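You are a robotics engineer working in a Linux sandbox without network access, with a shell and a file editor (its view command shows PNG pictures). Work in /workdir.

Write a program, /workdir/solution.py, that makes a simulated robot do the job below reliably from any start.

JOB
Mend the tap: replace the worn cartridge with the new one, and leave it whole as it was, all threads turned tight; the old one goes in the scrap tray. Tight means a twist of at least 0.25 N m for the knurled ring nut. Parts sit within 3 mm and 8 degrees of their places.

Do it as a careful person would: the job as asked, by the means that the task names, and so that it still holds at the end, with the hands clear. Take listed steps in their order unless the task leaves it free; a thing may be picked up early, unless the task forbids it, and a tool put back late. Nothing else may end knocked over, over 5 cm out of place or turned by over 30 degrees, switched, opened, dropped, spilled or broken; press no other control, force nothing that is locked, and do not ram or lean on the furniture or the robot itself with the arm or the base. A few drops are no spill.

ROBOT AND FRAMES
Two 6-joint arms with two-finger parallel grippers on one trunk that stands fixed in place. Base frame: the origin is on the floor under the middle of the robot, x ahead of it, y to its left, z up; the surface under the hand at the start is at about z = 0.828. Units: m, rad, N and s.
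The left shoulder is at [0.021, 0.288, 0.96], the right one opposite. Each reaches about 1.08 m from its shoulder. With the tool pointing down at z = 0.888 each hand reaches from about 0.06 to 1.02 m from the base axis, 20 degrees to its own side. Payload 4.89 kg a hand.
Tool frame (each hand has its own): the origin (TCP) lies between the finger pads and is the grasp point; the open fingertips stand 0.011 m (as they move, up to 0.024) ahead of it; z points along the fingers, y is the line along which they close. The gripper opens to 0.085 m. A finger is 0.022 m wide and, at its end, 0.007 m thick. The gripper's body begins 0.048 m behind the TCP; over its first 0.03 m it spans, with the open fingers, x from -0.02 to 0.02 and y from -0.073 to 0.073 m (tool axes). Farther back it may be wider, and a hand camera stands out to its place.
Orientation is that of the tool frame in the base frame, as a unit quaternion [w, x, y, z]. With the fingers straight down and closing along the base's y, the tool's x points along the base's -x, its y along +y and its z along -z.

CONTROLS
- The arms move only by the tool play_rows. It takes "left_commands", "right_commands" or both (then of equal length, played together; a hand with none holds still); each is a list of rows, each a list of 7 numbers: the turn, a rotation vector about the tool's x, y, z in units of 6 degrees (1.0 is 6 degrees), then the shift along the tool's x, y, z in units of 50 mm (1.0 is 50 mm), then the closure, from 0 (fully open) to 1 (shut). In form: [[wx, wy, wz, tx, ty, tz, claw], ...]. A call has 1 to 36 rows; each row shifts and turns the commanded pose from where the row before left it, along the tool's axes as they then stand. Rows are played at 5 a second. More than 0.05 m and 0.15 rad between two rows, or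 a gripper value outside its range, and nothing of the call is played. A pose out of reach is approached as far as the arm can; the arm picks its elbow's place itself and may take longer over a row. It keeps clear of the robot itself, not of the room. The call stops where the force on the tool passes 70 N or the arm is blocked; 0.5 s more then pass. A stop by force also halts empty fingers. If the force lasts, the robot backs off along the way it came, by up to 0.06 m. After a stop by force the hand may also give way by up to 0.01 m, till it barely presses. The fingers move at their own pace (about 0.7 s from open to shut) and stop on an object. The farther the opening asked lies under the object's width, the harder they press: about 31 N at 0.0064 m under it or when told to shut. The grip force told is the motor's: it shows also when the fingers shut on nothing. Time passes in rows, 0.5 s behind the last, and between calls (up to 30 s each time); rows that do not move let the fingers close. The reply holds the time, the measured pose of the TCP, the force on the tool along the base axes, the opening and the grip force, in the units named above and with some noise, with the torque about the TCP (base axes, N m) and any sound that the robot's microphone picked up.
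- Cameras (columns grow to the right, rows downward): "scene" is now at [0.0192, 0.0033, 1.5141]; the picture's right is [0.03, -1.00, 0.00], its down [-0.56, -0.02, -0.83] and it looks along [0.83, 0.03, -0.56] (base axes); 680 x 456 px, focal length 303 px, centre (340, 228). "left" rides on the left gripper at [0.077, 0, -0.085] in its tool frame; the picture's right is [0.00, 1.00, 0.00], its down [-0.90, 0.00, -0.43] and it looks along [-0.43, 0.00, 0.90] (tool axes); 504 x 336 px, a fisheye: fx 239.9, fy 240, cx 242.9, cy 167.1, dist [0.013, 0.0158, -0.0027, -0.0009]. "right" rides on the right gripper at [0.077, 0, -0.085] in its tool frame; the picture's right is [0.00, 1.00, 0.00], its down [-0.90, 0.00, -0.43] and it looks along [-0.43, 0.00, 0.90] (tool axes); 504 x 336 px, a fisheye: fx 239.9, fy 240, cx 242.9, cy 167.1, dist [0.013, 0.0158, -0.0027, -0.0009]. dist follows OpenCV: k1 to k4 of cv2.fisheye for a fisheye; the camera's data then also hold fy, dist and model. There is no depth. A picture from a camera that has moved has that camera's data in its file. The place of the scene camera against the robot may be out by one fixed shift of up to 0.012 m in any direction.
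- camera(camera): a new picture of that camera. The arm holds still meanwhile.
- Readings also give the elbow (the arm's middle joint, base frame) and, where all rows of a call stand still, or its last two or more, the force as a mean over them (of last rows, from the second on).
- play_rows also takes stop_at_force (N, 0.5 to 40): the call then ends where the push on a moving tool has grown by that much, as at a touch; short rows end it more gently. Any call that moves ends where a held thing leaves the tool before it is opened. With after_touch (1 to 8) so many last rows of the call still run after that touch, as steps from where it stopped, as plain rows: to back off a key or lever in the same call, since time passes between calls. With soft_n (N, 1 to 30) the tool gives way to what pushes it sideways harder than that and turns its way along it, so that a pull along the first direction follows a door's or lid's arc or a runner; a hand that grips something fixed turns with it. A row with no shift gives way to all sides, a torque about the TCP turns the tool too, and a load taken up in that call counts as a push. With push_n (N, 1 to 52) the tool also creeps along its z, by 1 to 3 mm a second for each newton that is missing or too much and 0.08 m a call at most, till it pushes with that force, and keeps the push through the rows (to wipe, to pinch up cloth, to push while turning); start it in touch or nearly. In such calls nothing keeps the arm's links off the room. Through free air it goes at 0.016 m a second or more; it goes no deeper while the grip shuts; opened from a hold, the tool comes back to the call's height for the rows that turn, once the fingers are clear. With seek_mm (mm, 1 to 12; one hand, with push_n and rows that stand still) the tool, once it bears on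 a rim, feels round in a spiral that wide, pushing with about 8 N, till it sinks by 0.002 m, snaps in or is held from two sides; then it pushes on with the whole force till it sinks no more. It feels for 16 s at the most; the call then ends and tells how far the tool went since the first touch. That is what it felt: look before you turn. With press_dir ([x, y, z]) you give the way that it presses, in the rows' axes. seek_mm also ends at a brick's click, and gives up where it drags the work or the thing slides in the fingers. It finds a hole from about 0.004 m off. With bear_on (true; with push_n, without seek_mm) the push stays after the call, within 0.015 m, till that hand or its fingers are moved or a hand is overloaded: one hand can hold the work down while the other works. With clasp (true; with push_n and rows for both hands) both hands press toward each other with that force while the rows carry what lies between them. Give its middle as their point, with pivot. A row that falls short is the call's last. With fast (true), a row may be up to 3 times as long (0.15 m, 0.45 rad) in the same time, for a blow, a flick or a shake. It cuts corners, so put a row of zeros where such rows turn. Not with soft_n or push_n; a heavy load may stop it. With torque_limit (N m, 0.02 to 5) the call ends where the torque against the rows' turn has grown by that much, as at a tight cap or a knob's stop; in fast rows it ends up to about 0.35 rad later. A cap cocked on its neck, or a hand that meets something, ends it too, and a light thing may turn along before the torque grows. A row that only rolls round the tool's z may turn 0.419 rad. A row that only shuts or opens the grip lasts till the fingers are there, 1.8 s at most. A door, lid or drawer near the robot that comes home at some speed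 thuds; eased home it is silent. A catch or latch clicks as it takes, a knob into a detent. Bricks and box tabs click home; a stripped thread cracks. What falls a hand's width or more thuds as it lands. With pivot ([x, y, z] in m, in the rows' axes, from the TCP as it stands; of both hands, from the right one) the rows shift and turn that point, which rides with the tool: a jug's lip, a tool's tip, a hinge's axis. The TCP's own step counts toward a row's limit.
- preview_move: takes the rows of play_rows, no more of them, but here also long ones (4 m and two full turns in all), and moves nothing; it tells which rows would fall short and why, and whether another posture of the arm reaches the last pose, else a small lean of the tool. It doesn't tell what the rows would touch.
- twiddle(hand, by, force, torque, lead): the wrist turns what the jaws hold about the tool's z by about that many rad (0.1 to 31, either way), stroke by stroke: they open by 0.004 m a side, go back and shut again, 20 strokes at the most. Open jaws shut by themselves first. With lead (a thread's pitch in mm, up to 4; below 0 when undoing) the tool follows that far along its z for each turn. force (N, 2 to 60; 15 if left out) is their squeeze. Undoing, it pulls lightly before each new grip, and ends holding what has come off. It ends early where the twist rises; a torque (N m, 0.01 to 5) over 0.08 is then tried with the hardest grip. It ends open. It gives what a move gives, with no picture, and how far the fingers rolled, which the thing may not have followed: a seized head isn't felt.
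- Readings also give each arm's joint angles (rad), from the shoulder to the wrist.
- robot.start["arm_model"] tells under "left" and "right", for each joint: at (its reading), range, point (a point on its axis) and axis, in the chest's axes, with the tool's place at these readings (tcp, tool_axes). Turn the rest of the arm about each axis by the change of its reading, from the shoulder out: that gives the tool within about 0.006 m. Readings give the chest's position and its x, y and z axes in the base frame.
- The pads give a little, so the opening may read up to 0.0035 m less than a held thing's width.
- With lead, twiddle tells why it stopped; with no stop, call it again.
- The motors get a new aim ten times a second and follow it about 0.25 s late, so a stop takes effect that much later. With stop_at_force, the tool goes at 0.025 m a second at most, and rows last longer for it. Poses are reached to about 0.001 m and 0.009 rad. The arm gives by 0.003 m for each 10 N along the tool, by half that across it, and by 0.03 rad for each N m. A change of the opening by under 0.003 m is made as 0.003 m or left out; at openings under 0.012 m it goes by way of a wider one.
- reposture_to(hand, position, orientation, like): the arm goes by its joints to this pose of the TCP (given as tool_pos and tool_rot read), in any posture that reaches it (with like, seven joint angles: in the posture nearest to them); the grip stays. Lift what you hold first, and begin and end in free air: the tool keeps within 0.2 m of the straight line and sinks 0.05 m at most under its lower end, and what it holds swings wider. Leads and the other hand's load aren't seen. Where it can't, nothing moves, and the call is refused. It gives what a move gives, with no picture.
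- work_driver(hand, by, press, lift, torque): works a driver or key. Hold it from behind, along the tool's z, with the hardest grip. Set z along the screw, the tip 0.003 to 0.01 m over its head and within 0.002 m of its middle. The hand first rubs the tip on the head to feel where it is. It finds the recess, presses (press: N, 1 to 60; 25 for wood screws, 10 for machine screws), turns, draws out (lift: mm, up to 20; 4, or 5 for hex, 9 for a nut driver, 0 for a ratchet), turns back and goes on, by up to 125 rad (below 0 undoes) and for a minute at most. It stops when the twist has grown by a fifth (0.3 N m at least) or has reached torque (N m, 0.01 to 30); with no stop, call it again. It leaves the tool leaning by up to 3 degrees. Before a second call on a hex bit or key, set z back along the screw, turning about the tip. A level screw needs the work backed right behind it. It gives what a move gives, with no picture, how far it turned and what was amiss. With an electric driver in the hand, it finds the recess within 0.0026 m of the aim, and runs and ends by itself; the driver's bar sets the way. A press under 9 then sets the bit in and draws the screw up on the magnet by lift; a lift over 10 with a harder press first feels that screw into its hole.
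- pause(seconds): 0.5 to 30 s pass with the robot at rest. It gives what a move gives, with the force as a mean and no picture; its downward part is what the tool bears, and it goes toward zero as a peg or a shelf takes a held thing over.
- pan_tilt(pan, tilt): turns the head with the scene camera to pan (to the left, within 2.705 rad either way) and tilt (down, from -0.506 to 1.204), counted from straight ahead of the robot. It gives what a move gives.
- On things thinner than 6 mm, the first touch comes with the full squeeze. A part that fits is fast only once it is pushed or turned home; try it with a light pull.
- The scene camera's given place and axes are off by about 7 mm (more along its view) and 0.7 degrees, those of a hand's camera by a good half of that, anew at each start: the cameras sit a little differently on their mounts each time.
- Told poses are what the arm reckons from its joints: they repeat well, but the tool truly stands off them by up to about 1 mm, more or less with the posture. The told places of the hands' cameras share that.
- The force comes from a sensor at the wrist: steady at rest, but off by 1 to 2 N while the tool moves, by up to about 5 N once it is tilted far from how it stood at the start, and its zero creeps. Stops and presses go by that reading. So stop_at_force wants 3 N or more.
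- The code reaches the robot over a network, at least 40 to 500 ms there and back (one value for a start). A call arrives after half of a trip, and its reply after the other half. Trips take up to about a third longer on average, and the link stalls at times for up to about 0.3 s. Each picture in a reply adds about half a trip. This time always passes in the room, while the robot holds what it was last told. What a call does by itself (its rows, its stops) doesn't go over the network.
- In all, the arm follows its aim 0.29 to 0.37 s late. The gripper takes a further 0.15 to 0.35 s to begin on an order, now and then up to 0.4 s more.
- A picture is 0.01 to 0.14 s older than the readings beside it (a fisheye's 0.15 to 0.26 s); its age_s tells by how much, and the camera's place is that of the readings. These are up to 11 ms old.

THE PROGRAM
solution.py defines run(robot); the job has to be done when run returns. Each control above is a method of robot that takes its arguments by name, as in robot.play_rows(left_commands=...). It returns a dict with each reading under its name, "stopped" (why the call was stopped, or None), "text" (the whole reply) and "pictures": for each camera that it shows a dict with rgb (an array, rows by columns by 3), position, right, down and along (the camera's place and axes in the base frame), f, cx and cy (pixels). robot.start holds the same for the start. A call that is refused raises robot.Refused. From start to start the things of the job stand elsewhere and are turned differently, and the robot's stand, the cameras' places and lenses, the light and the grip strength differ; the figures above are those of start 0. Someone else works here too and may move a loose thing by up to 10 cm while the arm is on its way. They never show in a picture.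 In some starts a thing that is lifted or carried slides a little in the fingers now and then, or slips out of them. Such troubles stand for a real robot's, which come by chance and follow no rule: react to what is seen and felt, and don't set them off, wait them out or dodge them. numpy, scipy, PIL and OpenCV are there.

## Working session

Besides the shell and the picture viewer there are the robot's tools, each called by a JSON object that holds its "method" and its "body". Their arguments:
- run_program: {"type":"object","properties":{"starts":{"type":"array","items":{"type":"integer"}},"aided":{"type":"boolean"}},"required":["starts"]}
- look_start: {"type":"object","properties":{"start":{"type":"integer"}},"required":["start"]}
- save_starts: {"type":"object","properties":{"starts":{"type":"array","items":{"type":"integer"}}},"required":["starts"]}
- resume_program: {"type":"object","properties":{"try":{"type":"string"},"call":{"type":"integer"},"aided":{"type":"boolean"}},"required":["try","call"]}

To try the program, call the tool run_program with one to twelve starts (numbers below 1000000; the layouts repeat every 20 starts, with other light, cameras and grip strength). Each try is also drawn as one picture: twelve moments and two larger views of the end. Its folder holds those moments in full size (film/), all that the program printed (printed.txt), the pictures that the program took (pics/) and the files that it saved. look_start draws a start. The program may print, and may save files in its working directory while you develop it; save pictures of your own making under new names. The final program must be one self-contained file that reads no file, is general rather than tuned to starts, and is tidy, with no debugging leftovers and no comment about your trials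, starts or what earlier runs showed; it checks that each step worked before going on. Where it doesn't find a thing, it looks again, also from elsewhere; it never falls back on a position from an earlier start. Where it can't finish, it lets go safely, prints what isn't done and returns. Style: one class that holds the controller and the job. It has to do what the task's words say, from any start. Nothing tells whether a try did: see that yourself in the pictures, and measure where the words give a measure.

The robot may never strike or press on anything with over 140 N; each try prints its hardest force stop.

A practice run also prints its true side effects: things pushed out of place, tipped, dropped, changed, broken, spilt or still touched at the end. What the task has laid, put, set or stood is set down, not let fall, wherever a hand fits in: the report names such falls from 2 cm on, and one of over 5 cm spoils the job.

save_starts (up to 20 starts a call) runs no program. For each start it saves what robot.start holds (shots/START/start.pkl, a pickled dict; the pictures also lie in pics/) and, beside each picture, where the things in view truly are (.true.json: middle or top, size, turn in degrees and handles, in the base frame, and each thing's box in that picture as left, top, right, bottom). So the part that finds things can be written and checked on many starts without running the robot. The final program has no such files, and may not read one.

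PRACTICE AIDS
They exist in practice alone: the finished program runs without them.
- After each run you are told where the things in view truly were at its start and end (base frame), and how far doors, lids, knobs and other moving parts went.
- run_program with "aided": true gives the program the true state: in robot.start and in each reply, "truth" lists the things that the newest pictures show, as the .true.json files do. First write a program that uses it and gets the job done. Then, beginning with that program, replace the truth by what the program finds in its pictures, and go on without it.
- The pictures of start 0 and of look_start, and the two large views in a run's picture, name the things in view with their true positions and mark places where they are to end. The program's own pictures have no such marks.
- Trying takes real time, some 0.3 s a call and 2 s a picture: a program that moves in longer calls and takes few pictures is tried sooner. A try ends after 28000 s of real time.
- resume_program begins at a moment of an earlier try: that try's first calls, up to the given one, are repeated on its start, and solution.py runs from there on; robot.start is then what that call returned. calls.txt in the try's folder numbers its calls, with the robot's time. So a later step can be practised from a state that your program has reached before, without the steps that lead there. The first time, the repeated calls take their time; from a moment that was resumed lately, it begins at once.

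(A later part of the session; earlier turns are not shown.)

```bash
cd /workdir; cat runs/006_start0/printed.txt
```

```text
 go right [ 0.45 -0.45  1.2 ] err mm [-0.1  0.8  0.6] deg [ 0.3438 -0.1146  0.    ] F [0.2, -0.2, 0.2] T [0.0, 0.04, 0.01] w 0.0851 0.1 stop None pics []
[ 0.672 -0.062  1.1  ] err [-0.2 -0.3 -0.4] [0.1146 0.1146 0.    ] [0.494, 0.721, 0.0, 0.688, 1.408, 1.571, 0.494] 4.8
[ 0.672 -0.062  1.13 ] err [ 0.  -0.2  0.5] [ 0.     -0.1146  0.    ] [0.494, 0.744, 0.0, 0.569, 1.314, 1.571, 0.494] 6.2
[ 0.672 -0.062  1.1  ] err [0.1 0.  0. ] [0. 0. 0.] [0.494, 0.721, 0.0, 0.688, 1.408, 1.571, 0.494] 7.5
[ 0.702 -0.062  1.1  ] err [-0.6 -0.4 -0.1] [0. 0. 0.] [0.476, 0.817, 0.0, 0.52, 1.337, 1.571, 0.476] 8.8
[ 0.672 -0.062  1.1  ] err [-0.3 -0.1  0.2] [0. 0. 0.] [0.494, 0.721, 0.0, 0.689, 1.41, 1.571, 0.494] 10.2
[ 0.672 -0.032  1.1  ] err [-0.4 -0.4 -0.2] [-0.1146  0.      0.    ] [0.459, 0.656, 0.0, 0.799, 1.456, 1.569, 0.459] 11.5
[ 0.672 -0.062  1.1  ] err [-0.4 -0.2 -0.2] [0.1146 0.     0.    ] [0.496, 0.721, 0.0, 0.691, 1.41, 1.573, 0.494] 12.8
[ 0.672 -0.062  1.13 ] err [ 0.  -0.1  0.1] [ 0.     -0.1146  0.    ] [0.494, 0.744, 0.0, 0.571, 1.316, 1.571, 0.494] 14.1
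[ 0.672 -0.062  1.1  ] err [ 0.1 -0.4  0.5] [0. 0. 0.] [0.494, 0.723, 0.0, 0.684, 1.407, 1.571, 0.494] 15.5
[ 0.702 -0.062  1.1  ] err [-0.7  0.1 -0.6] [0. 0. 0.] [0.476, 0.815, 0.0, 0.522, 1.339, 1.571, 0.476] 16.8
[ 0.672 -0.062  1.1  ] err [-0.1 -0.4  0. ] [0. 0. 0.] [0.494, 0.721, 0.0, 0.689, 1.41, 1.571, 0.494] 18.1
[ 0.672 -0.032  1.1  ] err [-0.2 -0.5  0.2] [-0.1146  0.      0.    ] [0.459, 0.656, 0.0, 0.798, 1.456, 1.569, 0.459] 19.4
[ 0.672 -0.062  1.1  ] err [0.2 0.3 0. ] [0.1146 0.     0.    ] [0.494, 0.721, 0.0, 0.689, 1.41, 1.573, 0.494] 20.8
[ 0.6723 -0.062   1.1   ] err [-0.2  0.4  0.3] [0. 0. 0.] [0.494, 0.719, 0.0, 0.689, 1.41, 1.571, 0.494] 22.1
[ 0.6726 -0.062   1.1   ] err [-0.5  0.4  0.3] [0. 0. 0.] [0.494, 0.721, 0.0, 0.689, 1.41, 1.571, 0.494] 23.4
[ 0.6729 -0.062   1.1   ] err [-0.2 -0.4  0.1] [0. 0. 0.] [0.494, 0.724, 0.0, 0.684, 1.408, 1.571, 0.494] 24.7
[ 0.6732 -0.062   1.1   ] err [-0.5 -0.3  0.2] [0. 0. 0.] [0.494, 0.724, 0.0, 0.684, 1.408, 1.571, 0.494] 26.1
[ 0.6735 -0.062   1.1   ] err [ 0.3 -0.2  0.1] [0. 0. 0.] [0.494, 0.726, 0.0, 0.679, 1.405, 1.571, 0.494] 27.4
[ 0.6738 -0.062   1.1   ] err [-0.  -0.3  0.1] [0. 0. 0.] [0.494, 0.726, 0.0, 0.679, 1.405, 1.571, 0.494] 28.7
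[ 0.6738 -0.0617  1.1   ] err [-0.  -0.6  0.1] [0. 0. 0.] [0.494, 0.726, 0.0, 0.679, 1.405, 1.571, 0.494] 30.1
[ 0.6738 -0.0614  1.1   ] err [ 0.1 -0.   0.3] [0. 0. 0.] [0.492, 0.724, 0.0, 0.682, 1.407, 1.571, 0.492] 31.4
[ 0.6738 -0.0611  1.1   ] err [-0.  -0.5  0.1] [0. 0. 0.] [0.492, 0.724, 0.0, 0.682, 1.407, 1.571, 0.492] 32.7
[ 0.6738 -0.0608  1.1   ] err [-0.  -0.8  0.1] [0. 0. 0.] [0.492, 0.724, 0.0, 0.682, 1.407, 1.571, 0.492] 34.0
[ 0.6738 -0.0605  1.1   ] err [-0.  -0.1  0.3] [0. 0. 0.] [0.492, 0.723, 0.0, 0.688, 1.408, 1.571, 0.492] 35.4
[ 0.6738 -0.0602  1.1   ] err [-0.  -0.4  0.2] [0. 0. 0.] [0.492, 0.723, 0.0, 0.686, 1.408, 1.571, 0.492] 36.7
[ 0.6738 -0.0602  1.099 ] err [-0.1 -0.2 -0.1] [0. 0. 0.] [0.492, 0.721, 0.0, 0.691, 1.412, 1.571, 0.492] 38.0
[ 0.6738 -0.0602  1.098 ] err [-0.1 -0.5  0.2] [0. 0. 0.] [0.492, 0.721, 0.0, 0.695, 1.415, 1.571, 0.492] 39.3
[ 0.6738 -0.0602  1.097 ] err [-0.1 -0.5  0.2] [0. 0. 0.] [0.492, 0.721, 0.0, 0.698, 1.419, 1.571, 0.492] 40.6
[ 0.6738 -0.0602  1.096 ] err [-0.  -0.4 -0.1] [0. 0. 0.] [0.492, 0.719, 0.0, 0.702, 1.421, 1.571, 0.492] 42.0
[ 0.6738 -0.0602  1.095 ] err [-0.  -0.4  0.2] [0. 0. 0.] [0.492, 0.719, 0.0, 0.705, 1.424, 1.571, 0.492] 43.3
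[ 0.6738 -0.0602  1.094 ] err [-0.1 -0.5  0.2] [0. 0. 0.] [0.492, 0.719, 0.0, 0.707, 1.428, 1.571, 0.492] 44.6
[ 0.672 -0.062  1.1  ] err [-0.2 -0.4 -0.2] [ 0.      0.     -0.0473] [0.496, 0.721, 0.0, 0.689, 1.41, 1.571, 0.995] 46.5
[ 0.672 -0.062  1.1  ] err [-0.2 -0.4 -0.1] [0.     0.     0.0898] [0.496, 0.721, 0.0, 0.689, 1.41, 1.571, 1.497] 48.5
[ 0.672 -0.062  1.1  ] err [-0.2 -0.4 -0.1] [ 0.      0.     -0.0779] [0.496, 0.723, 0.0, 0.688, 1.408, 1.571, 1.995] 50.4
[ 0.672 -0.062  1.1  ] err [-0.1 -0.3  0.1] [ 0.  0. -0.] [0.494, 0.723, 0.0, 0.688, 1.408, 1.571, 2.494] 52.3
[ 0.672 -0.062  1.1  ] err [-0.2 -0.4  0.1] [ 0.      0.     -0.2292] [0.494, 0.723, 0.0, 0.688, 1.408, 1.571, 2.494] 53.6
[ 0.672 -0.062  1.1  ] err [-0.2 -0.3  0.1] [ 0.      0.     -0.0451] [0.494, 0.723, 0.0, 0.688, 1.408, 1.571, 2.503] 55.0
[ 0.672 -0.062  1.1  ] err [-0.2 -0.3  0.1] [ 0.      0.     -0.2127] [0.494, 0.723, 0.0, 0.688, 1.408, 1.571, 2.503] 56.3
[ 0.672 -0.062  1.1  ] err [-0.2 -0.3  0. ] [0.     0.     0.0679] [0.494, 0.723, 0.0, 0.688, 1.408, 1.571, 2.512] 57.6
[ 0.672 -0.062  1.1  ] err [-0.2 -0.3  0.1] [-0.1146  0.      0.1146] [0.494, 0.719, 0.0, 0.691, 1.412, 1.571, 0.496] 61.8
[ 0.672 -0.062  1.1  ] err [-0.2 -0.3  0. ] [-0.1146  0.      0.2292] [0.494, 0.719, 0.0, 0.691, 1.412, 1.571, 0.497] 63.1
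[ 0.672 -0.062  1.1  ] err [-0.2 -0.3  0. ] [-0.1146  0.      0.2292] [0.494, 0.719, 0.0, 0.691, 1.412, 1.571, 0.497] 64.4
```

```bash
cd /workdir; cat > dev/base.py <<'EOF'
import numpy as np, cv2, pickle
from scipy.spatial.transform import Rotation as Rot
np.set_printoptions(precision=4, suppress=True, linewidth=200)
def q2R(q): return Rot.from_quat([q[1],q[2],q[3],q[0]]).as_matrix()
DOWN=np.diag([-1.,1.,-1.])
def Rz(a): return Rot.from_rotvec([0,0,a]).as_matrix()
def Ry(a): return Rot.from_rotvec([0,a,0]).as_matrix()
def down(yaw,pitch=0): return Rz(yaw)@Ry(-pitch)@DOWN
def yaw_of(R): return np.arctan2(-R[0,1],R[1,1])
class Dev:
    def __init__(s,robot,h='left'):
        s.r=robot; s.last=robot.start; s.h=h
        s.claw=1. if s.last[h+'_grip_force']>3 else float(np.clip(1-s.last[h+'_gripper_width']/0.085,0,1))
        s.sync(); s.yaw=yaw_of(s.R)
    def sync(s): s.p,s.R=s.pose()
    def call(s,name,**kw):
        o=getattr(s.r,name)(**kw)
        if 'left_tool_pos' in o: s.last=o
        return o
    def pose(s): return np.array(s.last[s.h+'_tool_pos']),q2R(s.last[s.h+'_tool_rot'])
    def go(s,p=None,yaw=None,pitch=0,step=0.045,astep=0.14,claw=None,tag='',still=0,show=(),**kw):
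        h=s.h
        p=s.p.copy() if p is None else np.array(p,float)
        if yaw is None: yaw=s.yaw
        if claw is not None: s.claw=claw
        dy=yaw-s.yaw; R1=down(yaw,pitch)
        rv=Rot.from_matrix((Rz(dy)@s.R).T@R1).as_rotvec()
        n=max(1,int(np.ceil(max(np.linalg.norm(p-s.p)/step,(abs(dy)+np.linalg.norm(rv))/astep))))
        rows=[];Rc=s.R
        for i in range(1,n+1):
            Rn=Rz(dy*i/n)@s.R@Rot.from_rotvec(rv*i/n).as_matrix()
            rows.append([*map(float,Rot.from_matrix(Rc.T@Rn).as_rotvec()/np.radians(6)),*map(float,Rc.T@(p-s.p)/n/0.05),s.claw]); Rc=Rn
        rows+=[[0,0,0,0,0,0,s.claw]]*still
        y0=s.yaw; j0=s.last[h+'_joint angles'][6]
        for i in range(0,len(rows),36):
            o=s.call('play_rows',**{h+'_commands':rows[i:i+36]},**kw)
            if o['stopped']: break
        if o['stopped'] or 'push_n' in kw or 'soft_n' in kw:
            s.sync(); g=y0+o[h+'_joint angles'][6]-j0; s.yaw=g+(yaw_of(s.R)-g+np.pi)%(2*np.pi)-np.pi
        else: s.p,s.R,s.yaw=p,R1,yaw
        p1,Rm=s.pose()
        extra={k:v for k,v in o.items() if not k.startswith(('left_','right_','text','truth','chest','head','pictures','stopped','time_s','left joints'))}
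        print(tag,'t%.0f'%o['time_s'],'at',p1,'yaw %.2f'%s.yaw,'err',np.round((p1-p)*1000,1),'F',o.get(h+'_mean force',o[h+'_contact_force']),'T',o[h+'_ft_torque'],'w',o[h+'_gripper_width'],o[h+'_grip_force'],(o['stopped'] or '')[:90],extra or '',*[s.st(n,o) for n in show])
        return o
    def st(s,n,o):
        for t in o.get('truth',[]):
            if n in t['name'] and 'centre' in t: return f"|{n} {t['centre']} {t['yaw']} tilt {t['tilt']}"
    def grip(s,claw,**kw): return s.go(claw=claw,tag='grip',**kw)
    def pic(s,name,cam=None):
        cam=cam or s.h
        o=s.r.camera(camera=cam); p=o['pictures'][cam]
        pickle.dump(dict(pic=p,truth=o.get('truth'),read={k:v for k,v in s.last.items() if k not in('pictures',)}),open(name+'.pkl','wb'))
        return o
EOF
cat > dev/e6.py <<'EOF'
def run(robot):
    d=Dev(robot); S=('nut','mixer tap')
    T=np.array([0.672,-0.0625,0.0])
    d.p=np.array([0.672,-0.062,0.971]); 
    d.go(T+[0,0,0.974],-3.3,claw=0.2,show=S)
    d.grip(1,show=S)
    z=0.974
    for k in range(10):
        d.go(T+[0,0,z],d.yaw+0.02,show=S,still=2)
    tot=0.2
    for st in range(4):
        while d.yaw<2.2:
            da=0.5; z+=da/6.283*0.0015; tot+=da
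            o=d.go(T+[0,0,z],d.yaw+da,show=S,tag='%.2f'%(tot/6.283),torque_limit=0.3)
            if o['stopped']: break
        if o['stopped']: break
        d.grip(0.25,show=S); d.go(yaw=-3.3,astep=0.4); d.grip(1,show=S)
    d.pic('j1')
    for k in range(6):
        d.go(d.p+[0,0,0.001],show=S,still=2)
EOF
cat dev/base.py dev/e6.py > solution.py
```

```text
(no output)
```

{"method": "resume_program", "body": {"try": "runs/004_start0", "call": 48, "aided": true}}

```text
start 0: the program ran to its end; ended at 235 s after 75 calls; force stops 0; side effects: mx nut is still touched; picture: runs/007_start0/film.png
truly, at the start (base frame, m): spare mixer tap middle [0.641, -0.061, 0.895], turned -92.0 degrees; new cartridge middle [0.626, 0.15, 0.868], turned 168.0 degrees; cover dome middle [0.672, -0.062, 0.964], turned -92.0 degrees; tap lever middle [0.639, -0.061, 0.999], turned -92.0 degrees; scrap tray top [0.573, -0.257, 0.832], turned -104.0 degrees; scrap tray middle [0.573, -0.257, 0.843], turned -104.0 degrees; rechargeable battery middle [0.78, -0.25, 0.853], turned -80.0 degrees
truly, at the end (base frame, m): spare mixer tap middle [0.641, -0.061, 0.895], turned -92.0 degrees; new cartridge middle [0.626, 0.15, 0.868], turned 168.0 degrees; knurled ring nut middle [0.672, -0.062, 0.971], turned 94.0 degrees; cover dome middle [0.58, 0.21, 0.847], turned -92.0 degrees; tap lever middle [0.627, 0.273, 0.849], turned -94.0 degrees; worn cartridge middle [0.67, -0.062, 0.964], turned -92.0 degrees; scrap tray top [0.573, -0.257, 0.832], turned -104.0 degrees; silver ring middle [0.78, -0.09, 0.832], turned -90.0 degrees; reading glasses middle [0.81, 0.05, 0.849], turned -78.0 degrees; rechargeable battery middle [0.8, -0.215, 0.853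], turned -80.0 degrees; rechargeable battery middle [0.78, -0.25, 0.853], turned -80.0 degrees; scrap tray middle [0.573, -0.257, 0.843], turned -104.0 degrees; rinsing cup middle [0.9, -0.17, 0.874], turned -90.0 degrees; scent oil bottle middle [0.95, -0.07, 0.861], turned -80.0 degrees; battery tester test button middle [0.796, -0.334, 0.851], slid to -0.0 (shut 0.0, open 0.003); tap parts tray middle [0.621, 0.234, 0.834], turned -82.0 degrees
truly, parts that move: battery tester test button slides from 0 (shut) to 3 (open) mm: -0 at the start, -0 to -0 on the way, -0 at the end; top centre bench drawer slides from 0 (shut) to 380 (open) mm: 0 at the start, 0 to 0 on the way, 0 at the end; middle centre bench drawer slides from 0 (shut) to 380 (open) mm: 0 at the start, 0 to 0 on the way, 0 at the end
0.895] -92.0 tilt 0
3.37 t211 at [ 0.672  -0.0623  0.9745] yaw 1.20 err [ 0.   0.2 -4.5] F [-0.6, 0.0, 2.5] T [0.01, -0.08, 0.0] w 0.0496 30.4   |nut [0.672, -0.062, 0.965] 37.0 tilt 0 |mixer tap [0.641, -0.061, 0.895] -92.0 tilt 0
3.45 t213 at [ 0.6722 -0.0622  0.9745] yaw 1.70 err [ 0.2  0.3 -4.6] F [-0.3, 0.5, 3.1] T [-0.03, -0.06, 0.0] w 0.0496 30.7   |nut [0.672, -0.062, 0.965] 66.0 tilt 0 |mixer tap [0.641, -0.061, 0.895] -92.0 tilt 0
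3.53 t215 at [ 0.6722 -0.062   0.9745] yaw 2.20 err [ 0.2  0.5 -4.8] F [0.0, 0.1, 3.0] T [0.01, -0.01, -0.01] w 0.0496 31.2   |nut [0.672, -0.062, 0.965] 94.0 tilt 0 |mixer tap [0.641, -0.061, 0.895] -92.0 tilt 0
grip t217 at [ 0.6722 -0.0622  0.9734] yaw 2.20 err [ 0.2  0.3 -5.9] F [-0.06, 0.23, 0.85] T [-0.03, 0.01, 0.01] w 0.0636 0.1   |nut [0.672, -0.062, 0.965] 94.0 tilt 0 |mixer tap [0.641, -0.061, 0.895] -92.0 tilt 0
 t221 at [ 0.6722 -0.0622  0.9733] yaw -3.30 err [ 0.2  0.3 -6. ] F [-0.4, 0.1, -0.3] T [0.02, -0.06, 0.0] w 0.0636 0.1  
grip t224 at [ 0.6723 -0.0622  0.9734] yaw -3.30 err [ 0.3  0.3 -5.9] F [-0.46, 0.23, -0.08] T [0.02, -0.07, 0.01] w 0.0496 30.6   |nut [0.672, -0.062, 0.966] 94.0 tilt 0 |mixer tap [0.641, -0.061, 0.895] -92.0 tilt 0
 t226 at [ 0.6724 -0.0623  0.9744] yaw -3.30 err [ 0.4  0.2 -5.9] F [-0.44, 0.19, -0.11] T [-0.02, -0.08, 0.01] w 0.0496 30.8   |nut [0.672, -0.062, 0.966] 94.0 tilt 0 |mixer tap [0.641, -0.061, 0.895] -92.0 tilt 0
 t228 at [ 0.6722 -0.0622  0.9751] yaw -3.30 err [ 0.2  0.3 -6.2] F [-0.37, 0.14, -0.04] T [-0.01, -0.04, 0.01] w 0.0496 31.2   |nut [0.672, -0.062, 0.967] 94.0 tilt 0 |mixer tap [0.641, -0.061, 0.895] -92.0 tilt 0
 t229 at [ 0.6724 -0.0622  0.9765] yaw -3.30 err [ 0.4  0.3 -5.8] F [-0.23, 0.21, -0.51] T [0.02, -0.06, 0.0] w 0.0496 31.2   |nut [0.672, -0.062, 0.969] 94.0 tilt 0 |mixer tap [0.641, -0.061, 0.895] -92.0 tilt 0
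 t231 at [ 0.6722 -0.0619  0.9772] yaw -3.30 err [ 0.2  0.6 -6.1] F [-0.24, 0.24, -0.61] T [0.01, -0.03, 0.01] w 0.0496 30.3   |nut [0.672, -0.062, 0.969] 94.0 tilt 0 |mixer tap [0.641, -0.061, 0.895] -92.0 tilt 0
 t233 at [ 0.6725 -0.0621  0.9781] yaw -3.30 err [ 0.5  0.4 -6.2] F [-0.31, 0.28, -0.63] T [-0.03, -0.06, -0.01] w 0.0496 30.3   |nut [0.672, -0.062, 0.97] 94.0 tilt 0 |mixer tap [0.641, -0.061, 0.895] -92.0 tilt 0
 t235 at [ 0.6725 -0.0621  0.9794] yaw -3.30 err [ 0.5  0.4 -5.9] F [-0.24, 0.27, -0.58] T [0.02, -0.07, -0.01] w 0.0496 31.1   |nut [0.672, -0.062, 0.971] 94.0 tilt 0 |mixer tap [0.641, -0.061, 0.895] -92.0 tilt 0
```

```bash
cd /workdir; cut -c1-260 runs/007_start0/printed.txt
```

```text
 t84 at [ 0.6723 -0.0625  0.9734] yaw -3.30 err [ 0.3  0.  -0.6] F [-0.5, 0.4, 0.0] T [-0.05, -0.08, 0.0] w 0.068 0.1   |nut [0.672, -0.062, 0.961] -92.0 tilt 0 |mixer tap [0.641, -0.061, 0.895] -92.0 tilt 0
grip t87 at [ 0.6725 -0.062   0.9735] yaw -3.30 err [ 0.5  0.5 -0.5] F [-0.48, 2.71, 0.36] T [-0.4, 0.06, 0.04] w 0.0492 30.5   |nut [0.672, -0.062, 0.961] -92.0 tilt 0 |mixer tap [0.641, -0.061, 0.895] -92.0 tilt 0
 t89 at [ 0.6724 -0.062   0.9735] yaw -3.28 err [ 0.4  0.5 -0.5] F [0.27, 0.98, 0.14] T [0.2, -0.01, -0.13] w 0.0492 31.0   |nut [0.672, -0.062, 0.961] -92.0 tilt 0 |mixer tap [0.641, -0.061, 0.895] -92.0 tilt 0
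 t90 at [ 0.6725 -0.062   0.9735] yaw -3.26 err [ 0.5  0.5 -0.5] F [-0.52, 3.54, 0.34] T [0.2, -0.07, -0.12] w 0.0492 30.8   |nut [0.672, -0.062, 0.961] -91.0 tilt 0 |mixer tap [0.641, -0.061, 0.895] -92.0 tilt 0
 t92 at [ 0.6725 -0.062   0.9734] yaw -3.24 err [ 0.5  0.5 -0.6] F [-0.74, 4.24, 0.4] T [0.24, -0.04, -0.09] w 0.0492 30.9   |nut [0.672, -0.062, 0.961] -90.0 tilt 0 |mixer tap [0.641, -0.061, 0.895] -92.0 tilt 0
 t94 at [ 0.6725 -0.062   0.9734] yaw -3.22 err [ 0.5  0.5 -0.6] F [-0.58, 4.25, 0.37] T [0.22, -0.03, -0.08] w 0.0492 30.6   |nut [0.672, -0.062, 0.961] -89.0 tilt 0 |mixer tap [0.641, -0.061, 0.895] -92.0 tilt 0
 t96 at [ 0.6725 -0.0619  0.9734] yaw -3.20 err [ 0.5  0.6 -0.6] F [-0.23, 3.84, 0.04] T [0.3, -0.08, -0.07] w 0.0492 30.2   |nut [0.672, -0.062, 0.961] -88.0 tilt 0 |mixer tap [0.641, -0.061, 0.895] -92.0 tilt 0
 t97 at [ 0.6725 -0.0619  0.9733] yaw -3.18 err [ 0.5  0.6 -0.7] F [-0.73, 4.57, 0.25] T [-0.07, -0.07, -0.08] w 0.0492 30.1   |nut [0.672, -0.062, 0.961] -87.0 tilt 0 |mixer tap [0.641, -0.061, 0.895] -92.0 tilt 0
 t99 at [ 0.6726 -0.0619  0.9733] yaw -3.16 err [ 0.6  0.6 -0.7] F [-0.66, 4.7, 0.47] T [0.07, 0.03, -0.05] w 0.0492 29.9   |nut [0.672, -0.062, 0.961] -86.0 tilt 0 |mixer tap [0.641, -0.061, 0.895] -92.0 tilt 0
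 t101 at [ 0.6726 -0.0619  0.9733] yaw -3.14 err [ 0.6  0.6 -0.7] F [-0.42, 4.01, 0.52] T [0.13, 0.05, 0.0] w 0.0492 30.2   |nut [0.672, -0.062, 0.961] -85.0 tilt 0 |mixer tap [0.641, -0.061, 0.895] -92.0 tilt 0
 t102 at [ 0.6726 -0.0619  0.9733] yaw -3.12 err [ 0.6  0.6 -0.7] F [-0.69, 4.4, 0.37] T [-0.16, -0.01, -0.01] w 0.0492 30.3   |nut [0.672, -0.062, 0.961] -84.0 tilt 0 |mixer tap [0.641, -0.061, 0.895] -92.0 tilt 0
 t104 at [ 0.6726 -0.0619  0.9734] yaw -3.10 err [ 0.6  0.6 -0.6] F [-0.28, 3.87, 0.36] T [0.0, 0.03, 0.0] w 0.0492 30.8   |nut [0.672, -0.062, 0.961] -83.0 tilt 0 |mixer tap [0.641, -0.061, 0.895] -92.0 tilt 0
0.11 t106 at [ 0.6725 -0.0614  0.9735] yaw -2.60 err [ 0.5  1.1 -0.6] F [-1.5, 5.5, 1.0] T [-0.15, -0.02, -0.05] w 0.0492 29.5   |nut [0.672, -0.062, 0.961] -54.0 tilt 0 |mixer tap [0.641, -0.061, 0.895] -92.0 tilt 0
0.19 t108 at [ 0.6723 -0.0611  0.9738] yaw -2.10 err [ 0.3  1.4 -0.4] F [-2.5, 5.4, 0.9] T [-0.05, -0.07, -0.04] w 0.0492 30.4   |nut [0.672, -0.062, 0.961] -26.0 tilt 0 |mixer tap [0.641, -0.061, 0.895] -92.0 tilt 0
0.27 t110 at [ 0.6719 -0.0611  0.9739] yaw -1.60 err [-0.1  1.4 -0.5] F [-4.5, 7.0, 0.5] T [0.07, -0.04, -0.02] w 0.0492 30.5   |nut [0.672, -0.062, 0.961] 3.0 tilt 0 |mixer tap [0.641, -0.061, 0.895] -92.0 tilt 0
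0.35 t112 at [ 0.6718 -0.0618  0.974 ] yaw -1.10 err [-0.2  0.7 -0.5] F [-3.1, 3.8, 0.2] T [0.07, -0.01, -0.03] w 0.0488 29.3   |nut [0.672, -0.062, 0.961] 29.0 tilt 0 |mixer tap [0.641, -0.061, 0.895] -92.0 tilt 0
0.43 t114 at [ 0.672  -0.062   0.9741] yaw -0.60 err [ 0.   0.5 -0.5] F [-5.0, 4.7, 1.0] T [-0.31, 0.2, 0.01] w 0.0488 29.4   |nut [0.672, -0.062, 0.962] 57.0 tilt 0 |mixer tap [0.641, -0.061, 0.895] -92.0 tilt 0
0.51 t116 at [ 0.672  -0.0619  0.9741] yaw -0.10 err [ 0.   0.6 -0.6] F [-0.6, 2.6, 0.5] T [-0.63, 0.14, 0.01] w 0.0488 28.9   |nut [0.672, -0.062, 0.962] 86.0 tilt 0 |mixer tap [0.641, -0.061, 0.895] -92.0 tilt 0
0.59 t118 at [ 0.672  -0.0618  0.9742] yaw 0.40 err [ 0.   0.7 -0.6] F [-0.7, 3.9, 1.5] T [-0.05, -0.05, -0.04] w 0.0488 29.1   |nut [0.672, -0.062, 0.962] 115.0 tilt 0 |mixer tap [0.641, -0.061, 0.895] -92.0 tilt 0
0.67 t120 at [ 0.672  -0.0617  0.9743] yaw 0.90 err [ 0.   0.8 -0.7] F [-0.4, 3.8, 1.1] T [-0.08, -0.11, -0.04] w 0.0488 29.5   |nut [0.672, -0.062, 0.962] 143.0 tilt 0 |mixer tap [0.641, -0.061, 0.895] -92.0 tilt 0
0.75 t122 at [ 0.6719 -0.0617  0.9745] yaw 1.40 err [-0.1  0.8 -0.6] F [-5.0, 5.3, 2.8] T [0.01, 0.03, -0.04] w 0.0488 29.5   |nut [0.672, -0.062, 0.962] 172.0 tilt 0 |mixer tap [0.641, -0.061, 0.895] -92.0 tilt 0
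0.83 t124 at [ 0.6718 -0.0615  0.9744] yaw 1.90 err [-0.2  1.  -0.8] F [-4.6, 5.3, 2.8] T [-0.08, -0.02, -0.03] w 0.0488 28.7   |nut [0.672, -0.062, 0.962] -160.0 tilt 0 |mixer tap [0.641, -0.061, 0.895] -92.0 tilt 0
0.91 t126 at [ 0.6717 -0.0616  0.9745] yaw 2.40 err [-0.3  0.9 -0.8] F [-4.0, 4.6, 2.9] T [-0.03, 0.12, -0.04] w 0.0488 29.1   |nut [0.672, -0.062, 0.962] -131.0 tilt 0 |mixer tap [0.641, -0.061, 0.895] -92.0 tilt 0
grip t128 at [ 0.6717 -0.0616  0.9744] yaw 2.40 err [-0.3  0.9 -0.9] F [-0.2, 0.42, -0.09] T [-0.03, -0.06, 0.01] w 0.064 0.0   |nut [0.672, -0.062, 0.962] -131.0 tilt 0 |mixer tap [0.641, -0.061, 0.895] -92.0 tilt 0
 t132 at [ 0.6725 -0.0626  0.9735] yaw -3.30 err [ 0.5 -0.1 -1.8] F [-0.8, 0.3, -0.1] T [-0.03, -0.13, 0.01] w 0.064 0.0  
grip t135 at [ 0.6727 -0.0622  0.9737] yaw -3.30 err [ 0.7  0.3 -1.6] F [-0.41, 0.58, 0.16] T [-0.4, 0.02, 0.05] w 0.0496 30.3   |nut [0.672, -0.062, 0.962] -131.0 tilt 0 |mixer tap [0.641, -0.061, 0.895] -92.0 tilt 0
0.99 t137 at [ 0.6727 -0.0618  0.9738] yaw -2.80 err [ 0.7  0.7 -1.6] F [-2.2, 4.2, 0.8] T [-0.04, -0.11, -0.03] w 0.0496 30.2   |nut [0.672, -0.062, 0.962] -103.0 tilt 0 |mixer tap [0.641, -0.061, 0.895] -92.0 tilt 0
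1.07 t139 at [ 0.6726 -0.0614  0.9741] yaw -2.30 err [ 0.6  1.1 -1.5] F [-2.8, 4.6, 1.5] T [0.02, 0.11, -0.05] w 0.0496 30.2   |nut [0.672, -0.062, 0.963] -74.0 tilt 0 |mixer tap [0.641, -0.061, 0.895] -92.0 tilt 0
1.15 t141 at [ 0.6722 -0.0612  0.9742] yaw -1.80 err [ 0.2  1.3 -1.5] F [-2.1, 4.0, 2.9] T [0.06, 0.18, -0.02] w 0.0496 30.1   |nut [0.672, -0.062, 0.963] -45.0 tilt 0 |mixer tap [0.641, -0.061, 0.895] -92.0 tilt 0
1.23 t143 at [ 0.6715 -0.0611  0.9743] yaw -1.30 err [-0.5  1.4 -1.5] F [-4.5, 4.4, 1.9] T [-0.03, 0.0, -0.04] w 0.0496 30.1   |nut [0.672, -0.062, 0.963] -17.0 tilt 0 |mixer tap [0.641, -0.061, 0.895] -92.0 tilt 0
1.31 t145 at [ 0.6711 -0.0613  0.9744] yaw -0.80 err [-0.9  1.2 -1.5] F [-3.8, 4.0, 2.1] T [0.0, 0.15, -0.04] w 0.0496 30.2   |nut [0.672, -0.062, 0.963] 12.0 tilt 0 |mixer tap [0.641, -0.061, 0.895] -92.0 tilt 0
1.38 t147 at [ 0.671  -0.0615  0.9745] yaw -0.30 err [-1.   1.  -1.5] F [-4.3, 3.6, 1.8] T [-0.28, 0.05, -0.04] w 0.0496 31.0   |nut [0.672, -0.062, 0.963] 41.0 tilt 0 |mixer tap [0.641, -0.061, 0.895] -92.0 tilt 0
1.46 t148 at [ 0.6711 -0.0619  0.9745] yaw 0.20 err [-0.9  0.6 -1.6] F [-4.2, 3.8, 2.4] T [0.04, -0.02, -0.04] w 0.0496 29.6   |nut [0.672, -0.062, 0.963] 69.0 tilt 0 |mixer tap [0.641, -0.061, 0.895] -92.0 tilt 0
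1.54 t150 at [ 0.6712 -0.0625  0.9746] yaw 0.70 err [-0.8  0.  -1.7] F [-3.3, 0.9, 1.7] T [0.01, -0.02, -0.04] w 0.0496 30.5   |nut [0.672, -0.062, 0.963] 98.0 tilt 0 |mixer tap [0.641, -0.061, 0.895] -92.0 tilt 0
1.62 t152 at [ 0.6716 -0.0627  0.9748] yaw 1.20 err [-0.4 -0.2 -1.6] F [-3.2, 1.5, 1.6] T [-0.05, -0.02, -0.03] w 0.0496 30.3   |nut [0.672, -0.062, 0.963] 126.0 tilt 0 |mixer tap [0.641, -0.061, 0.895] -92.0 tilt 0
1.70 t154 at [ 0.6722 -0.0627  0.9748] yaw 1.70 err [ 0.2 -0.2 -1.7] F [-3.3, 1.6, 1.8] T [-0.06, -0.05, -0.03] w 0.0496 30.5   |nut [0.672, -0.062, 0.963] 155.0 tilt 0 |mixer tap [0.641, -0.061, 0.895] -92.0 tilt 0
1.78 t156 at [ 0.6725 -0.0625  0.9749] yaw 2.20 err [ 0.5  0.  -1.7] F [0.0, 0.7, 2.4] T [-0.03, -0.03, -0.04] w 0.0496 29.8   |nut [0.672, -0.062, 0.964] -176.0 tilt 0 |mixer tap [0.641, -0.061, 0.895] -92.0 tilt 0
grip t158 at [ 0.6722 -0.0626  0.9737] yaw 2.20 err [ 0.2 -0.1 -2.9] F [-0.1, 0.52, 0.64] T [-0.06, -0.05, 0.0] w 0.0636 0.1   |nut [0.672, -0.062, 0.964] -176.0 tilt 0 |mixer tap [0.641, -0.061, 0.895] -92.0 tilt 0
 t162 at [ 0.6722 -0.0625  0.9734] yaw -3.30 err [ 0.2  0.  -3.2] F [-0.2, 0.2, 0.2] T [-0.03, -0.04, 0.01] w 0.0636 0.0  
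grip t164 at [ 0.6723 -0.0621  0.9736] yaw -3.30 err [ 0.3  0.4 -3. ] F [-0.07, 0.44, 0.26] T [-0.02, -0.05, 0.03] w 0.0496 29.8   |nut [0.672, -0.062, 0.964] -176.0 tilt 0 |mixer tap [0.641, -0.061, 0.895] -92.0 tilt 0
1.86 t166 at [ 0.6723 -0.0619  0.9736] yaw -2.80 err [ 0.3  0.6 -3.1] F [-1.2, 3.8, 0.6] T [-0.05, -0.04, -0.03] w 0.0496 30.2   |nut [0.672, -0.062, 0.964] -148.0 tilt 0 |mixer tap [0.641, -0.061, 0.895] -92.0 tilt 0
1.94 t168 at [ 0.6722 -0.0616  0.9737] yaw -2.30 err [ 0.2  0.9 -3.2] F [-1.6, 3.9, 0.5] T [-0.05, -0.1, -0.04] w 0.0496 30.5   |nut [0.672, -0.062, 0.964] -119.0 tilt 0 |mixer tap [0.641, -0.061, 0.895] -92.0 tilt 0
2.02 t170 at [ 0.6719 -0.0615  0.9738] yaw -1.80 err [-0.1  1.  -3.2] F [-1.3, 4.0, 0.4] T [-0.07, -0.03, -0.04] w 0.0496 30.4   |nut [0.672, -0.062, 0.964] -91.0 tilt 0 |mixer tap [0.641, -0.061, 0.895] -92.0 tilt 0
2.10 t172 at [ 0.6721 -0.0615  0.9739] yaw -1.30 err [ 0.1  1.  -3.2] F [-4.6, 4.4, 0.5] T [-0.06, -0.06, -0.03] w 0.0496 30.5   |nut [0.672, -0.062, 0.964] -61.0 tilt 0 |mixer tap [0.641, -0.061, 0.895] -92.0 tilt 0
2.18 t174 at [ 0.6719 -0.0616  0.974 ] yaw -0.80 err [-0.1  0.9 -3.2] F [-3.5, 3.7, 0.7] T [-0.09, 0.18, -0.03] w 0.0496 30.2   |nut [0.672, -0.062, 0.964] -33.0 tilt 0 |mixer tap [0.641, -0.061, 0.895] -92.0 tilt 0
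2.26 t176 at [ 0.6717 -0.0618  0.9742] yaw -0.30 err [-0.3  0.7 -3.1] F [-4.4, 3.9, 2.3] T [-0.02, -0.05, -0.03] w 0.0496 30.6   |nut [0.672, -0.062, 0.964] -5.0 tilt 0 |mixer tap [0.641, -0.061, 0.895] -92.0 tilt 0
2.34 t178 at [ 0.6713 -0.062   0.9742] yaw 0.20 err [-0.7  0.5 -3.3] F [-4.4, 4.2, 2.0] T [-0.03, -0.07, -0.03] w 0.0496 30.5   |nut [0.672, -0.062, 0.964] 24.0 tilt 0 |mixer tap [0.641, -0.061, 0.895] -92.0 tilt 0
2.42 t180 at [ 0.6715 -0.0622  0.9743] yaw 0.70 err [-0.5  0.3 -3.3] F [-3.3, 1.6, 1.8] T [-0.05, -0.01, -0.03] w 0.0496 29.6   |nut [0.672, -0.062, 0.965] 53.0 tilt 0 |mixer tap [0.641, -0.061, 0.895] -92.0 tilt 0
2.50 t182 at [ 0.6717 -0.0624  0.9744] yaw 1.20 err [-0.3  0.1 -3.3] F [-3.4, 1.5, 1.7] T [-0.03, -0.05, -0.02] w 0.0496 30.5   |nut [0.672, -0.062, 0.965] 81.0 tilt 0 |mixer tap [0.641, -0.061, 0.895] -92.0 tilt 0
2.58 t184 at [ 0.6719 -0.0624  0.9745] yaw 1.70 err [-0.1  0.1 -3.3] F [-3.5, 1.6, 1.8] T [-0.05, -0.07, -0.02] w 0.0496 30.8   |nut [0.672, -0.062, 0.965] 110.0 tilt 0 |mixer tap [0.641, -0.061, 0.895] -92.0 tilt 0
2.66 t186 at [ 0.6721 -0.0623  0.9746] yaw 2.20 err [ 0.1  0.2 -3.3] F [-0.4, 0.6, 2.4] T [-0.01, -0.07, -0.05] w 0.0496 30.2   |nut [0.672, -0.062, 0.965] 139.0 tilt 0 |mixer tap [0.641, -0.061, 0.895] -92.0 tilt 0
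grip t188 at [ 0.6721 -0.0625  0.9737] yaw 2.20 err [ 0.1  0.  -4.2] F [-0.31, 0.54, 0.34] T [-0.06, -0.05, 0.01] w 0.0636 0.0   |nut [0.672, -0.062, 0.965] 139.0 tilt 0 |mixer tap [0.641, -0.061, 0.895] -92.0 tilt 0
 t192 at [ 0.6721 -0.0625  0.9737] yaw -3.30 err [ 0.1  0.  -4.2] F [-0.2, 0.2, 0.3] T [-0.02, -0.05, 0.0] w 0.0636 0.1  
grip t194 at [ 0.6721 -0.0622  0.9739] yaw -3.30 err [ 0.1  0.3 -4. ] F [-0.22, 0.47, 0.61] T [-0.01, -0.04, 0.0] w 0.0496 30.3   |nut [0.672, -0.062, 0.965] 139.0 tilt 0 |mixer tap [0.641, -0.061, 0.895] -92.0 tilt 0
2.74 t196 at [ 0.6721 -0.062   0.974 ] yaw -2.80 err [ 0.1  0.5 -4.1] F [-1.2, 3.9, 0.3] T [-0.09, -0.06, -0.03] w 0.0496 30.2   |nut [0.672, -0.062, 0.965] 168.0 tilt 0 |mixer tap [0.641, -0.061, 0.895] -92.0 tilt 0
2.82 t198 at [ 0.6722 -0.0616  0.974 ] yaw -2.30 err [ 0.2  0.9 -4.2] F [-1.3, 4.0, 1.9] T [-0.05, -0.01, -0.05] w 0.0496 30.5   |nut [0.672, -0.062, 0.965] -164.0 tilt 0 |mixer tap [0.641, -0.061, 0.895] -92.0 tilt 0
2.90 t200 at [ 0.672  -0.0615  0.9742] yaw -1.80 err [ 0.   1.  -4.1] F [-1.6, 3.9, 2.3] T [-0.04, -0.05, -0.03] w 0.0496 31.3   |nut [0.672, -0.062, 0.965] -135.0 tilt 0 |mixer tap [0.641, -0.061, 0.895] -92.0 tilt 0
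2.98 t202 at [ 0.6718 -0.0615  0.9743] yaw -1.30 err [-0.2  1.  -4.1] F [-4.2, 4.3, 2.6] T [-0.04, -0.01, -0.03] w 0.0496 30.9   |nut [0.672, -0.062, 0.965] -106.0 tilt 0 |mixer tap [0.641, -0.061, 0.895] -92.0 tilt 0
3.06 t204 at [ 0.6719 -0.0619  0.9744] yaw -0.80 err [-0.1  0.6 -4.1] F [-4.4, 3.9, 2.8] T [0.01, -0.02, -0.02] w 0.0496 31.3   |nut [0.672, -0.062, 0.965] -78.0 tilt 0 |mixer tap [0.641, -0.061, 0.895] -92.0 tilt 0
3.14 t206 at [ 0.6719 -0.062   0.9744] yaw -0.30 err [-0.1  0.5 -4.3] F [-3.7, 1.3, 2.3] T [-0.01, -0.06, 0.0] w 0.0496 30.2   |nut [0.672, -0.062, 0.965] -49.0 tilt 0 |mixer tap [0.641, -0.061, 0.895] -92.0 tilt 0
3.22 t208 at [ 0.6719 -0.062   0.9745] yaw 0.20 err [-0.1  0.5 -4.3] F [-3.3, 1.1, 2.2] T [-0.01, 0.01, -0.01] w 0.0496 31.2   |nut [0.672, -0.062, 0.966] -21.0 tilt 0 |mixer tap [0.641, -0.061, 0.895] -92.0 tilt 0
3.29 t210 at [ 0.672  -0.0622  0.9745] yaw 0.70 err [ 0.   0.3 -4.4] F [-3.8, 1.4, 2.2] T [-0.03, -0.1, -0.01] w 0.0496 29.8   |nut [0.672, -0.062, 0.966] 8.0 tilt 0 |mixer tap [0.641, -0.061, 0.895] -92.0 tilt 0
3.37 t211 at [ 0.672  -0.0623  0.9745] yaw 1.20 err [ 0.   0.2 -4.5] F [-0.6, 0.0, 2.5] T [0.01, -0.08, 0.0] w 0.0496 30.4   |nut [0.672, -0.062, 0.965] 37.0 tilt 0 |mixer tap [0.641, -0.061, 0.895] -92.0 tilt 0
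3.45 t213 at [ 0.6722 -0.0622  0.9745] yaw 1.70 err [ 0.2  0.3 -4.6] F [-0.3, 0.5, 3.1] T [-0.03, -0.06, 0.0] w 0.0496 30.7   |nut [0.672, -0.062, 0.965] 66.0 tilt 0 |mixer tap [0.641, -0.061, 0.895] -92.0 tilt 0
3.53 t215 at [ 0.6722 -0.062   0.9745] yaw 2.20 err [ 0.2  0.5 -4.8] F [0.0, 0.1, 3.0] T [0.01, -0.01, -0.01] w 0.0496 31.2   |nut [0.672, -0.062, 0.965] 94.0 tilt 0 |mixer tap [0.641, -0.061, 0.895] -92.0 tilt 0
grip t217 at [ 0.6722 -0.0622  0.9734] yaw 2.20 err [ 0.2  0.3 -5.9] F [-0.06, 0.23, 0.85] T [-0.03, 0.01, 0.01] w 0.0636 0.1   |nut [0.672, -0.062, 0.965] 94.0 tilt 0 |mixer tap [0.641, -0.061, 0.895] -92.0 tilt 0
 t221 at [ 0.6722 -0.0622  0.9733] yaw -3.30 err [ 0.2  0.3 -6. ] F [-0.4, 0.1, -0.3] T [0.02, -0.06, 0.0] w 0.0636 0.1  
grip t224 at [ 0.6723 -0.0622  0.9734] yaw -3.30 err [ 0.3  0.3 -5.9] F [-0.46, 0.23, -0.08] T [0.02, -0.07, 0.01] w 0.0496 30.6   |nut [0.672, -0.062, 0.966] 94.0 tilt 0 |mixer tap [0.641, -0.061, 0.895] -92.0 tilt 0
 t226 at [ 0.6724 -0.0623  0.9744] yaw -3.30 err [ 0.4  0.2 -5.9] F [-0.44, 0.19, -0.11] T [-0.02, -0.08, 0.01] w 0.0496 30.8   |nut [0.672, -0.062, 0.966] 94.0 tilt 0 |mixer tap [0.641, -0.061, 0.895] -92.0 tilt 0
 t228 at [ 0.6722 -0.0622  0.9751] yaw -3.30 err [ 0.2  0.3 -6.2] F [-0.37, 0.14, -0.04] T [-0.01, -0.04, 0.01] w 0.0496 31.2   |nut [0.672, -0.062, 0.967] 94.0 tilt 0 |mixer tap [0.641, -0.061, 0.895] -92.0 tilt 0
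 t229 at [ 0.6724 -0.0622  0.9765] yaw -3.30 err [ 0.4  0.3 -5.8] F [-0.23, 0.21, -0.51] T [0.02, -0.06, 0.0] w 0.0496 31.2   |nut [0.672, -0.062, 0.969] 94.0 tilt 0 |mixer tap [0.641, -0.061, 0.895] -92.0 tilt 0
 t231 at [ 0.6722 -0.0619  0.9772] yaw -3.30 err [ 0.2  0.6 -6.1] F [-0.24, 0.24, -0.61] T [0.01, -0.03, 0.01] w 0.0496 30.3   |nut [0.672, -0.062, 0.969] 94.0 tilt 0 |mixer tap [0.641, -0.061, 0.895] -92.0 tilt 0
 t233 at [ 0.6725 -0.0621  0.9781] yaw -3.30 err [ 0.5  0.4 -6.2] F [-0.31, 0.28, -0.63] T [-0.03, -0.06, -0.01] w 0.0496 30.3   |nut [0.672, -0.062, 0.97] 94.0 tilt 0 |mixer tap [0.641, -0.061, 0.895] -92.0 tilt 0
 t235 at [ 0.6725 -0.0621  0.9794] yaw -3.30 err [ 0.5  0.4 -5.9] F [-0.24, 0.27, -0.58] T [0.02, -0.07, -0.01] w 0.0496 31.1   |nut [0.672, -0.062, 0.971] 94.0 tilt 0 |mixer tap [0.641, -0.061, 0.895] -92.0 tilt 0
```

```bash
cd /workdir; cat > dev/e7.py <<'EOF'
def run(robot):
    d=Dev(robot); S=('nut',)
    d.yaw=-3.3; d.R=down(-3.3)
    T=np.array([0.6716,-0.0619,0.0])
    d.go(T+[0,0,1.05],step=0.02)
    d.go(T+[0,0,1.0515],yaw=2.2,tag='A .14')
    d.go(T+[0,0,1.053],yaw=-3.3,astep=0.4,tag='B .4')
    d.go(T+[0,0,1.0545],yaw=2.2,torque_limit=0.3,tag='C .14 tl')
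    d.go(T+[0,0,1.0545],yaw=-3.3,astep=0.4,tag='back')
    d.go(T+[0,0,1.0645],yaw=2.2,tag='D .14 10mm',torque_limit=0.3)
    d.go(T+[0,0,0.985],step=0.02,show=S)
    d.go(T+[0,0,0.965],step=0.005,stop_at_force=4,show=S)
    for st in range(5):
        for k in range(4):
            o=d.go(yaw=d.yaw-1.35,astep=0.14,show=S,push_n=4,torque_limit=0.2,tag=str(st))
            if o['stopped']: break
        if o['stopped']: break
        d.grip(0.25); d.go(yaw=2.2,astep=0.4); d.grip(1)
    for k in range(12):
        o=d.go(yaw=d.yaw-0.03,show=S,still=2)
        if o['left_ft_torque'][2]>0.45: break
EOF
cat dev/base.py dev/e7.py > solution.py
```

```text
(no output)
```

{"method": "resume_program", "body": {"try": "runs/007_start0", "call": 123, "aided": true}}

```text
start 0: the program ran to its end; ended at 349 s after 39 calls; force stops 0; side effects: mx tap is still touched; mx nut is still touched; picture: runs/008_start0/film.png
truly, at the start (base frame, m): spare mixer tap middle [0.641, -0.061, 0.895], turned -92.0 degrees; new cartridge middle [0.626, 0.15, 0.868], turned 168.0 degrees; cover dome middle [0.672, -0.062, 0.964], turned -92.0 degrees; tap lever middle [0.639, -0.061, 0.999], turned -92.0 degrees; scrap tray top [0.573, -0.257, 0.832], turned -104.0 degrees; scrap tray middle [0.573, -0.257, 0.843], turned -104.0 degrees; rechargeable battery middle [0.78, -0.25, 0.853], turned -80.0 degrees
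truly, at the end (base frame, m): spare mixer tap middle [0.641, -0.061, 0.895], turned -92.0 degrees; new cartridge middle [0.626, 0.15, 0.868], turned 168.0 degrees; knurled ring nut middle [0.672, -0.062, 0.962], turned 16.0 degrees; cover dome middle [0.58, 0.21, 0.847], turned -92.0 degrees; tap lever middle [0.627, 0.273, 0.849], turned -94.0 degrees; worn cartridge middle [0.67, -0.062, 0.964], turned -92.0 degrees; scrap tray top [0.573, -0.257, 0.832], turned -104.0 degrees; silver ring middle [0.78, -0.09, 0.832], turned -90.0 degrees; reading glasses middle [0.81, 0.05, 0.849], turned -78.0 degrees; rechargeable battery middle [0.8, -0.215, 0.853], turned -80.0 degrees; rechargeable battery middle [0.78, -0.25, 0.853], turned -80.0 degrees; scrap tray middle [0.573, -0.257, 0.843], turned -104.0 degrees; rinsing cup middle [0.9, -0.17, 0.874], turned -90.0 degrees; scent oil bottle cap middle [0.95, -0.07, 0.893], turned -80.0 degrees; scent oil bottle middle [0.95, -0.07, 0.861], turned -80.0 degrees; battery tester test button middle [0.796, -0.334, 0.851], slid to -0.0 (shut 0.0, open 0.003)
truly, parts that move: battery tester test button slides from 0 (shut) to 3 (open) mm: -0 at the start, -0 to -0 on the way, -0 at the end
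.01, -0.05, 0.02] w 0.064 0.0  
grip t322 at [ 0.6718 -0.0619  0.9693] yaw 2.20 err [ 0.3  0.  -0.3] F [1.4, 0.14, 2.64] T [-0.09, 0.1, 0.02] w 0.0488 30.7  
2 t325 at [ 0.6719 -0.0619  0.9692] yaw 0.85 err [ 0.4  0.  -0.4] F [2.6, 0.2, 4.8] T [-0.05, 0.0, 0.05] w 0.0488 30.6   |nut [0.672, -0.062, 0.963] 74.0 tilt 0
2 t328 at [ 0.6718 -0.062   0.9693] yaw 0.21 err [-0.1 -0.1  0.1] F [-1.1, 1.3, 1.2] T [-0.23, -0.16, -0.11] w 0.0488 30.0 stopped in row 6 (left hand): the torque grew by the amount asked; the commanded pose is n  |nut [0.672, -0.062, 0.962] 37.0 tilt 0
 t330 at [ 0.6718 -0.062   0.9693] yaw 0.18 err [0. 0. 0.] F [-0.14, 0.46, 0.27] T [-0.08, -0.04, 0.05] w 0.0488 29.7   |nut [0.672, -0.062, 0.962] 36.0 tilt 0
 t331 at [ 0.6718 -0.062   0.9693] yaw 0.15 err [0. 0. 0.] F [-0.63, 0.17, -0.04] T [-0.06, 0.01, 0.12] w 0.0488 30.1   |nut [0.672, -0.062, 0.962] 34.0 tilt 0
 t333 at [ 0.6718 -0.062   0.9693] yaw 0.12 err [0. 0. 0.] F [-0.65, 0.59, 0.09] T [0.1, -0.27, 0.05] w 0.0488 30.2   |nut [0.672, -0.062, 0.962] 33.0 tilt 0
 t335 at [ 0.6718 -0.062   0.9693] yaw 0.09 err [0. 0. 0.] F [-0.53, 0.34, 0.0] T [-0.23, 0.08, 0.08] w 0.0488 30.6   |nut [0.672, -0.062, 0.962] 31.0 tilt 0
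 t337 at [ 0.6718 -0.062   0.9693] yaw 0.06 err [0. 0. 0.] F [-0.41, 0.31, -0.09] T [0.05, -0.01, 0.13] w 0.0488 29.7   |nut [0.672, -0.062, 0.962] 29.0 tilt 0
 t338 at [ 0.6718 -0.062   0.9693] yaw 0.03 err [0. 0. 0.] F [-0.56, 0.32, -0.1] T [-0.28, -0.15, 0.0] w 0.0488 30.4   |nut [0.672, -0.062, 0.962] 27.0 tilt 0
 t340 at [ 0.6718 -0.062   0.9693] yaw 0.00 err [0. 0. 0.] F [-0.56, 0.46, -0.05] T [-0.15, 0.08, 0.0] w 0.0488 29.5   |nut [0.672, -0.062, 0.962] 25.0 tilt 0
 t342 at [ 0.6719 -0.062   0.9693] yaw -0.03 err [0.1 0.  0. ] F [-0.24, 0.49, -0.04] T [-0.47, -0.06, 0.0] w 0.0488 30.0   |nut [0.672, -0.062, 0.962] 24.0 tilt 0
 t344 at [ 0.6719 -0.062   0.9693] yaw -0.06 err [0.1 0.  0. ] F [-0.35, 0.3, 0.16] T [0.44, -0.06, 0.04] w 0.0488 30.3   |nut [0.672, -0.062, 0.962] 22.0 tilt 0
 t345 at [ 0.6719 -0.062   0.9693] yaw -0.09 err [0.1 0.  0. ] F [-0.31, 0.3, 0.18] T [-0.49, 0.14, 0.04] w 0.0488 29.7   |nut [0.672, -0.062, 0.962] 20.0 tilt 0
 t347 at [ 0.6719 -0.062   0.9693] yaw -0.12 err [0.1 0.  0. ] F [-0.43, 0.67, 0.29] T [-0.7, 0.12, 0.06] w 0.0488 30.1   |nut [0.672, -0.062, 0.962] 18.0 tilt 0
 t349 at [ 0.672  -0.062   0.9693] yaw -0.15 err [0.2 0.  0. ] F [-0.08, 0.48, 0.04] T [-0.55, 0.02, 0.0] w 0.0488 30.1   |nut [0.672, -0.062, 0.962] 16.0 tilt 0
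```

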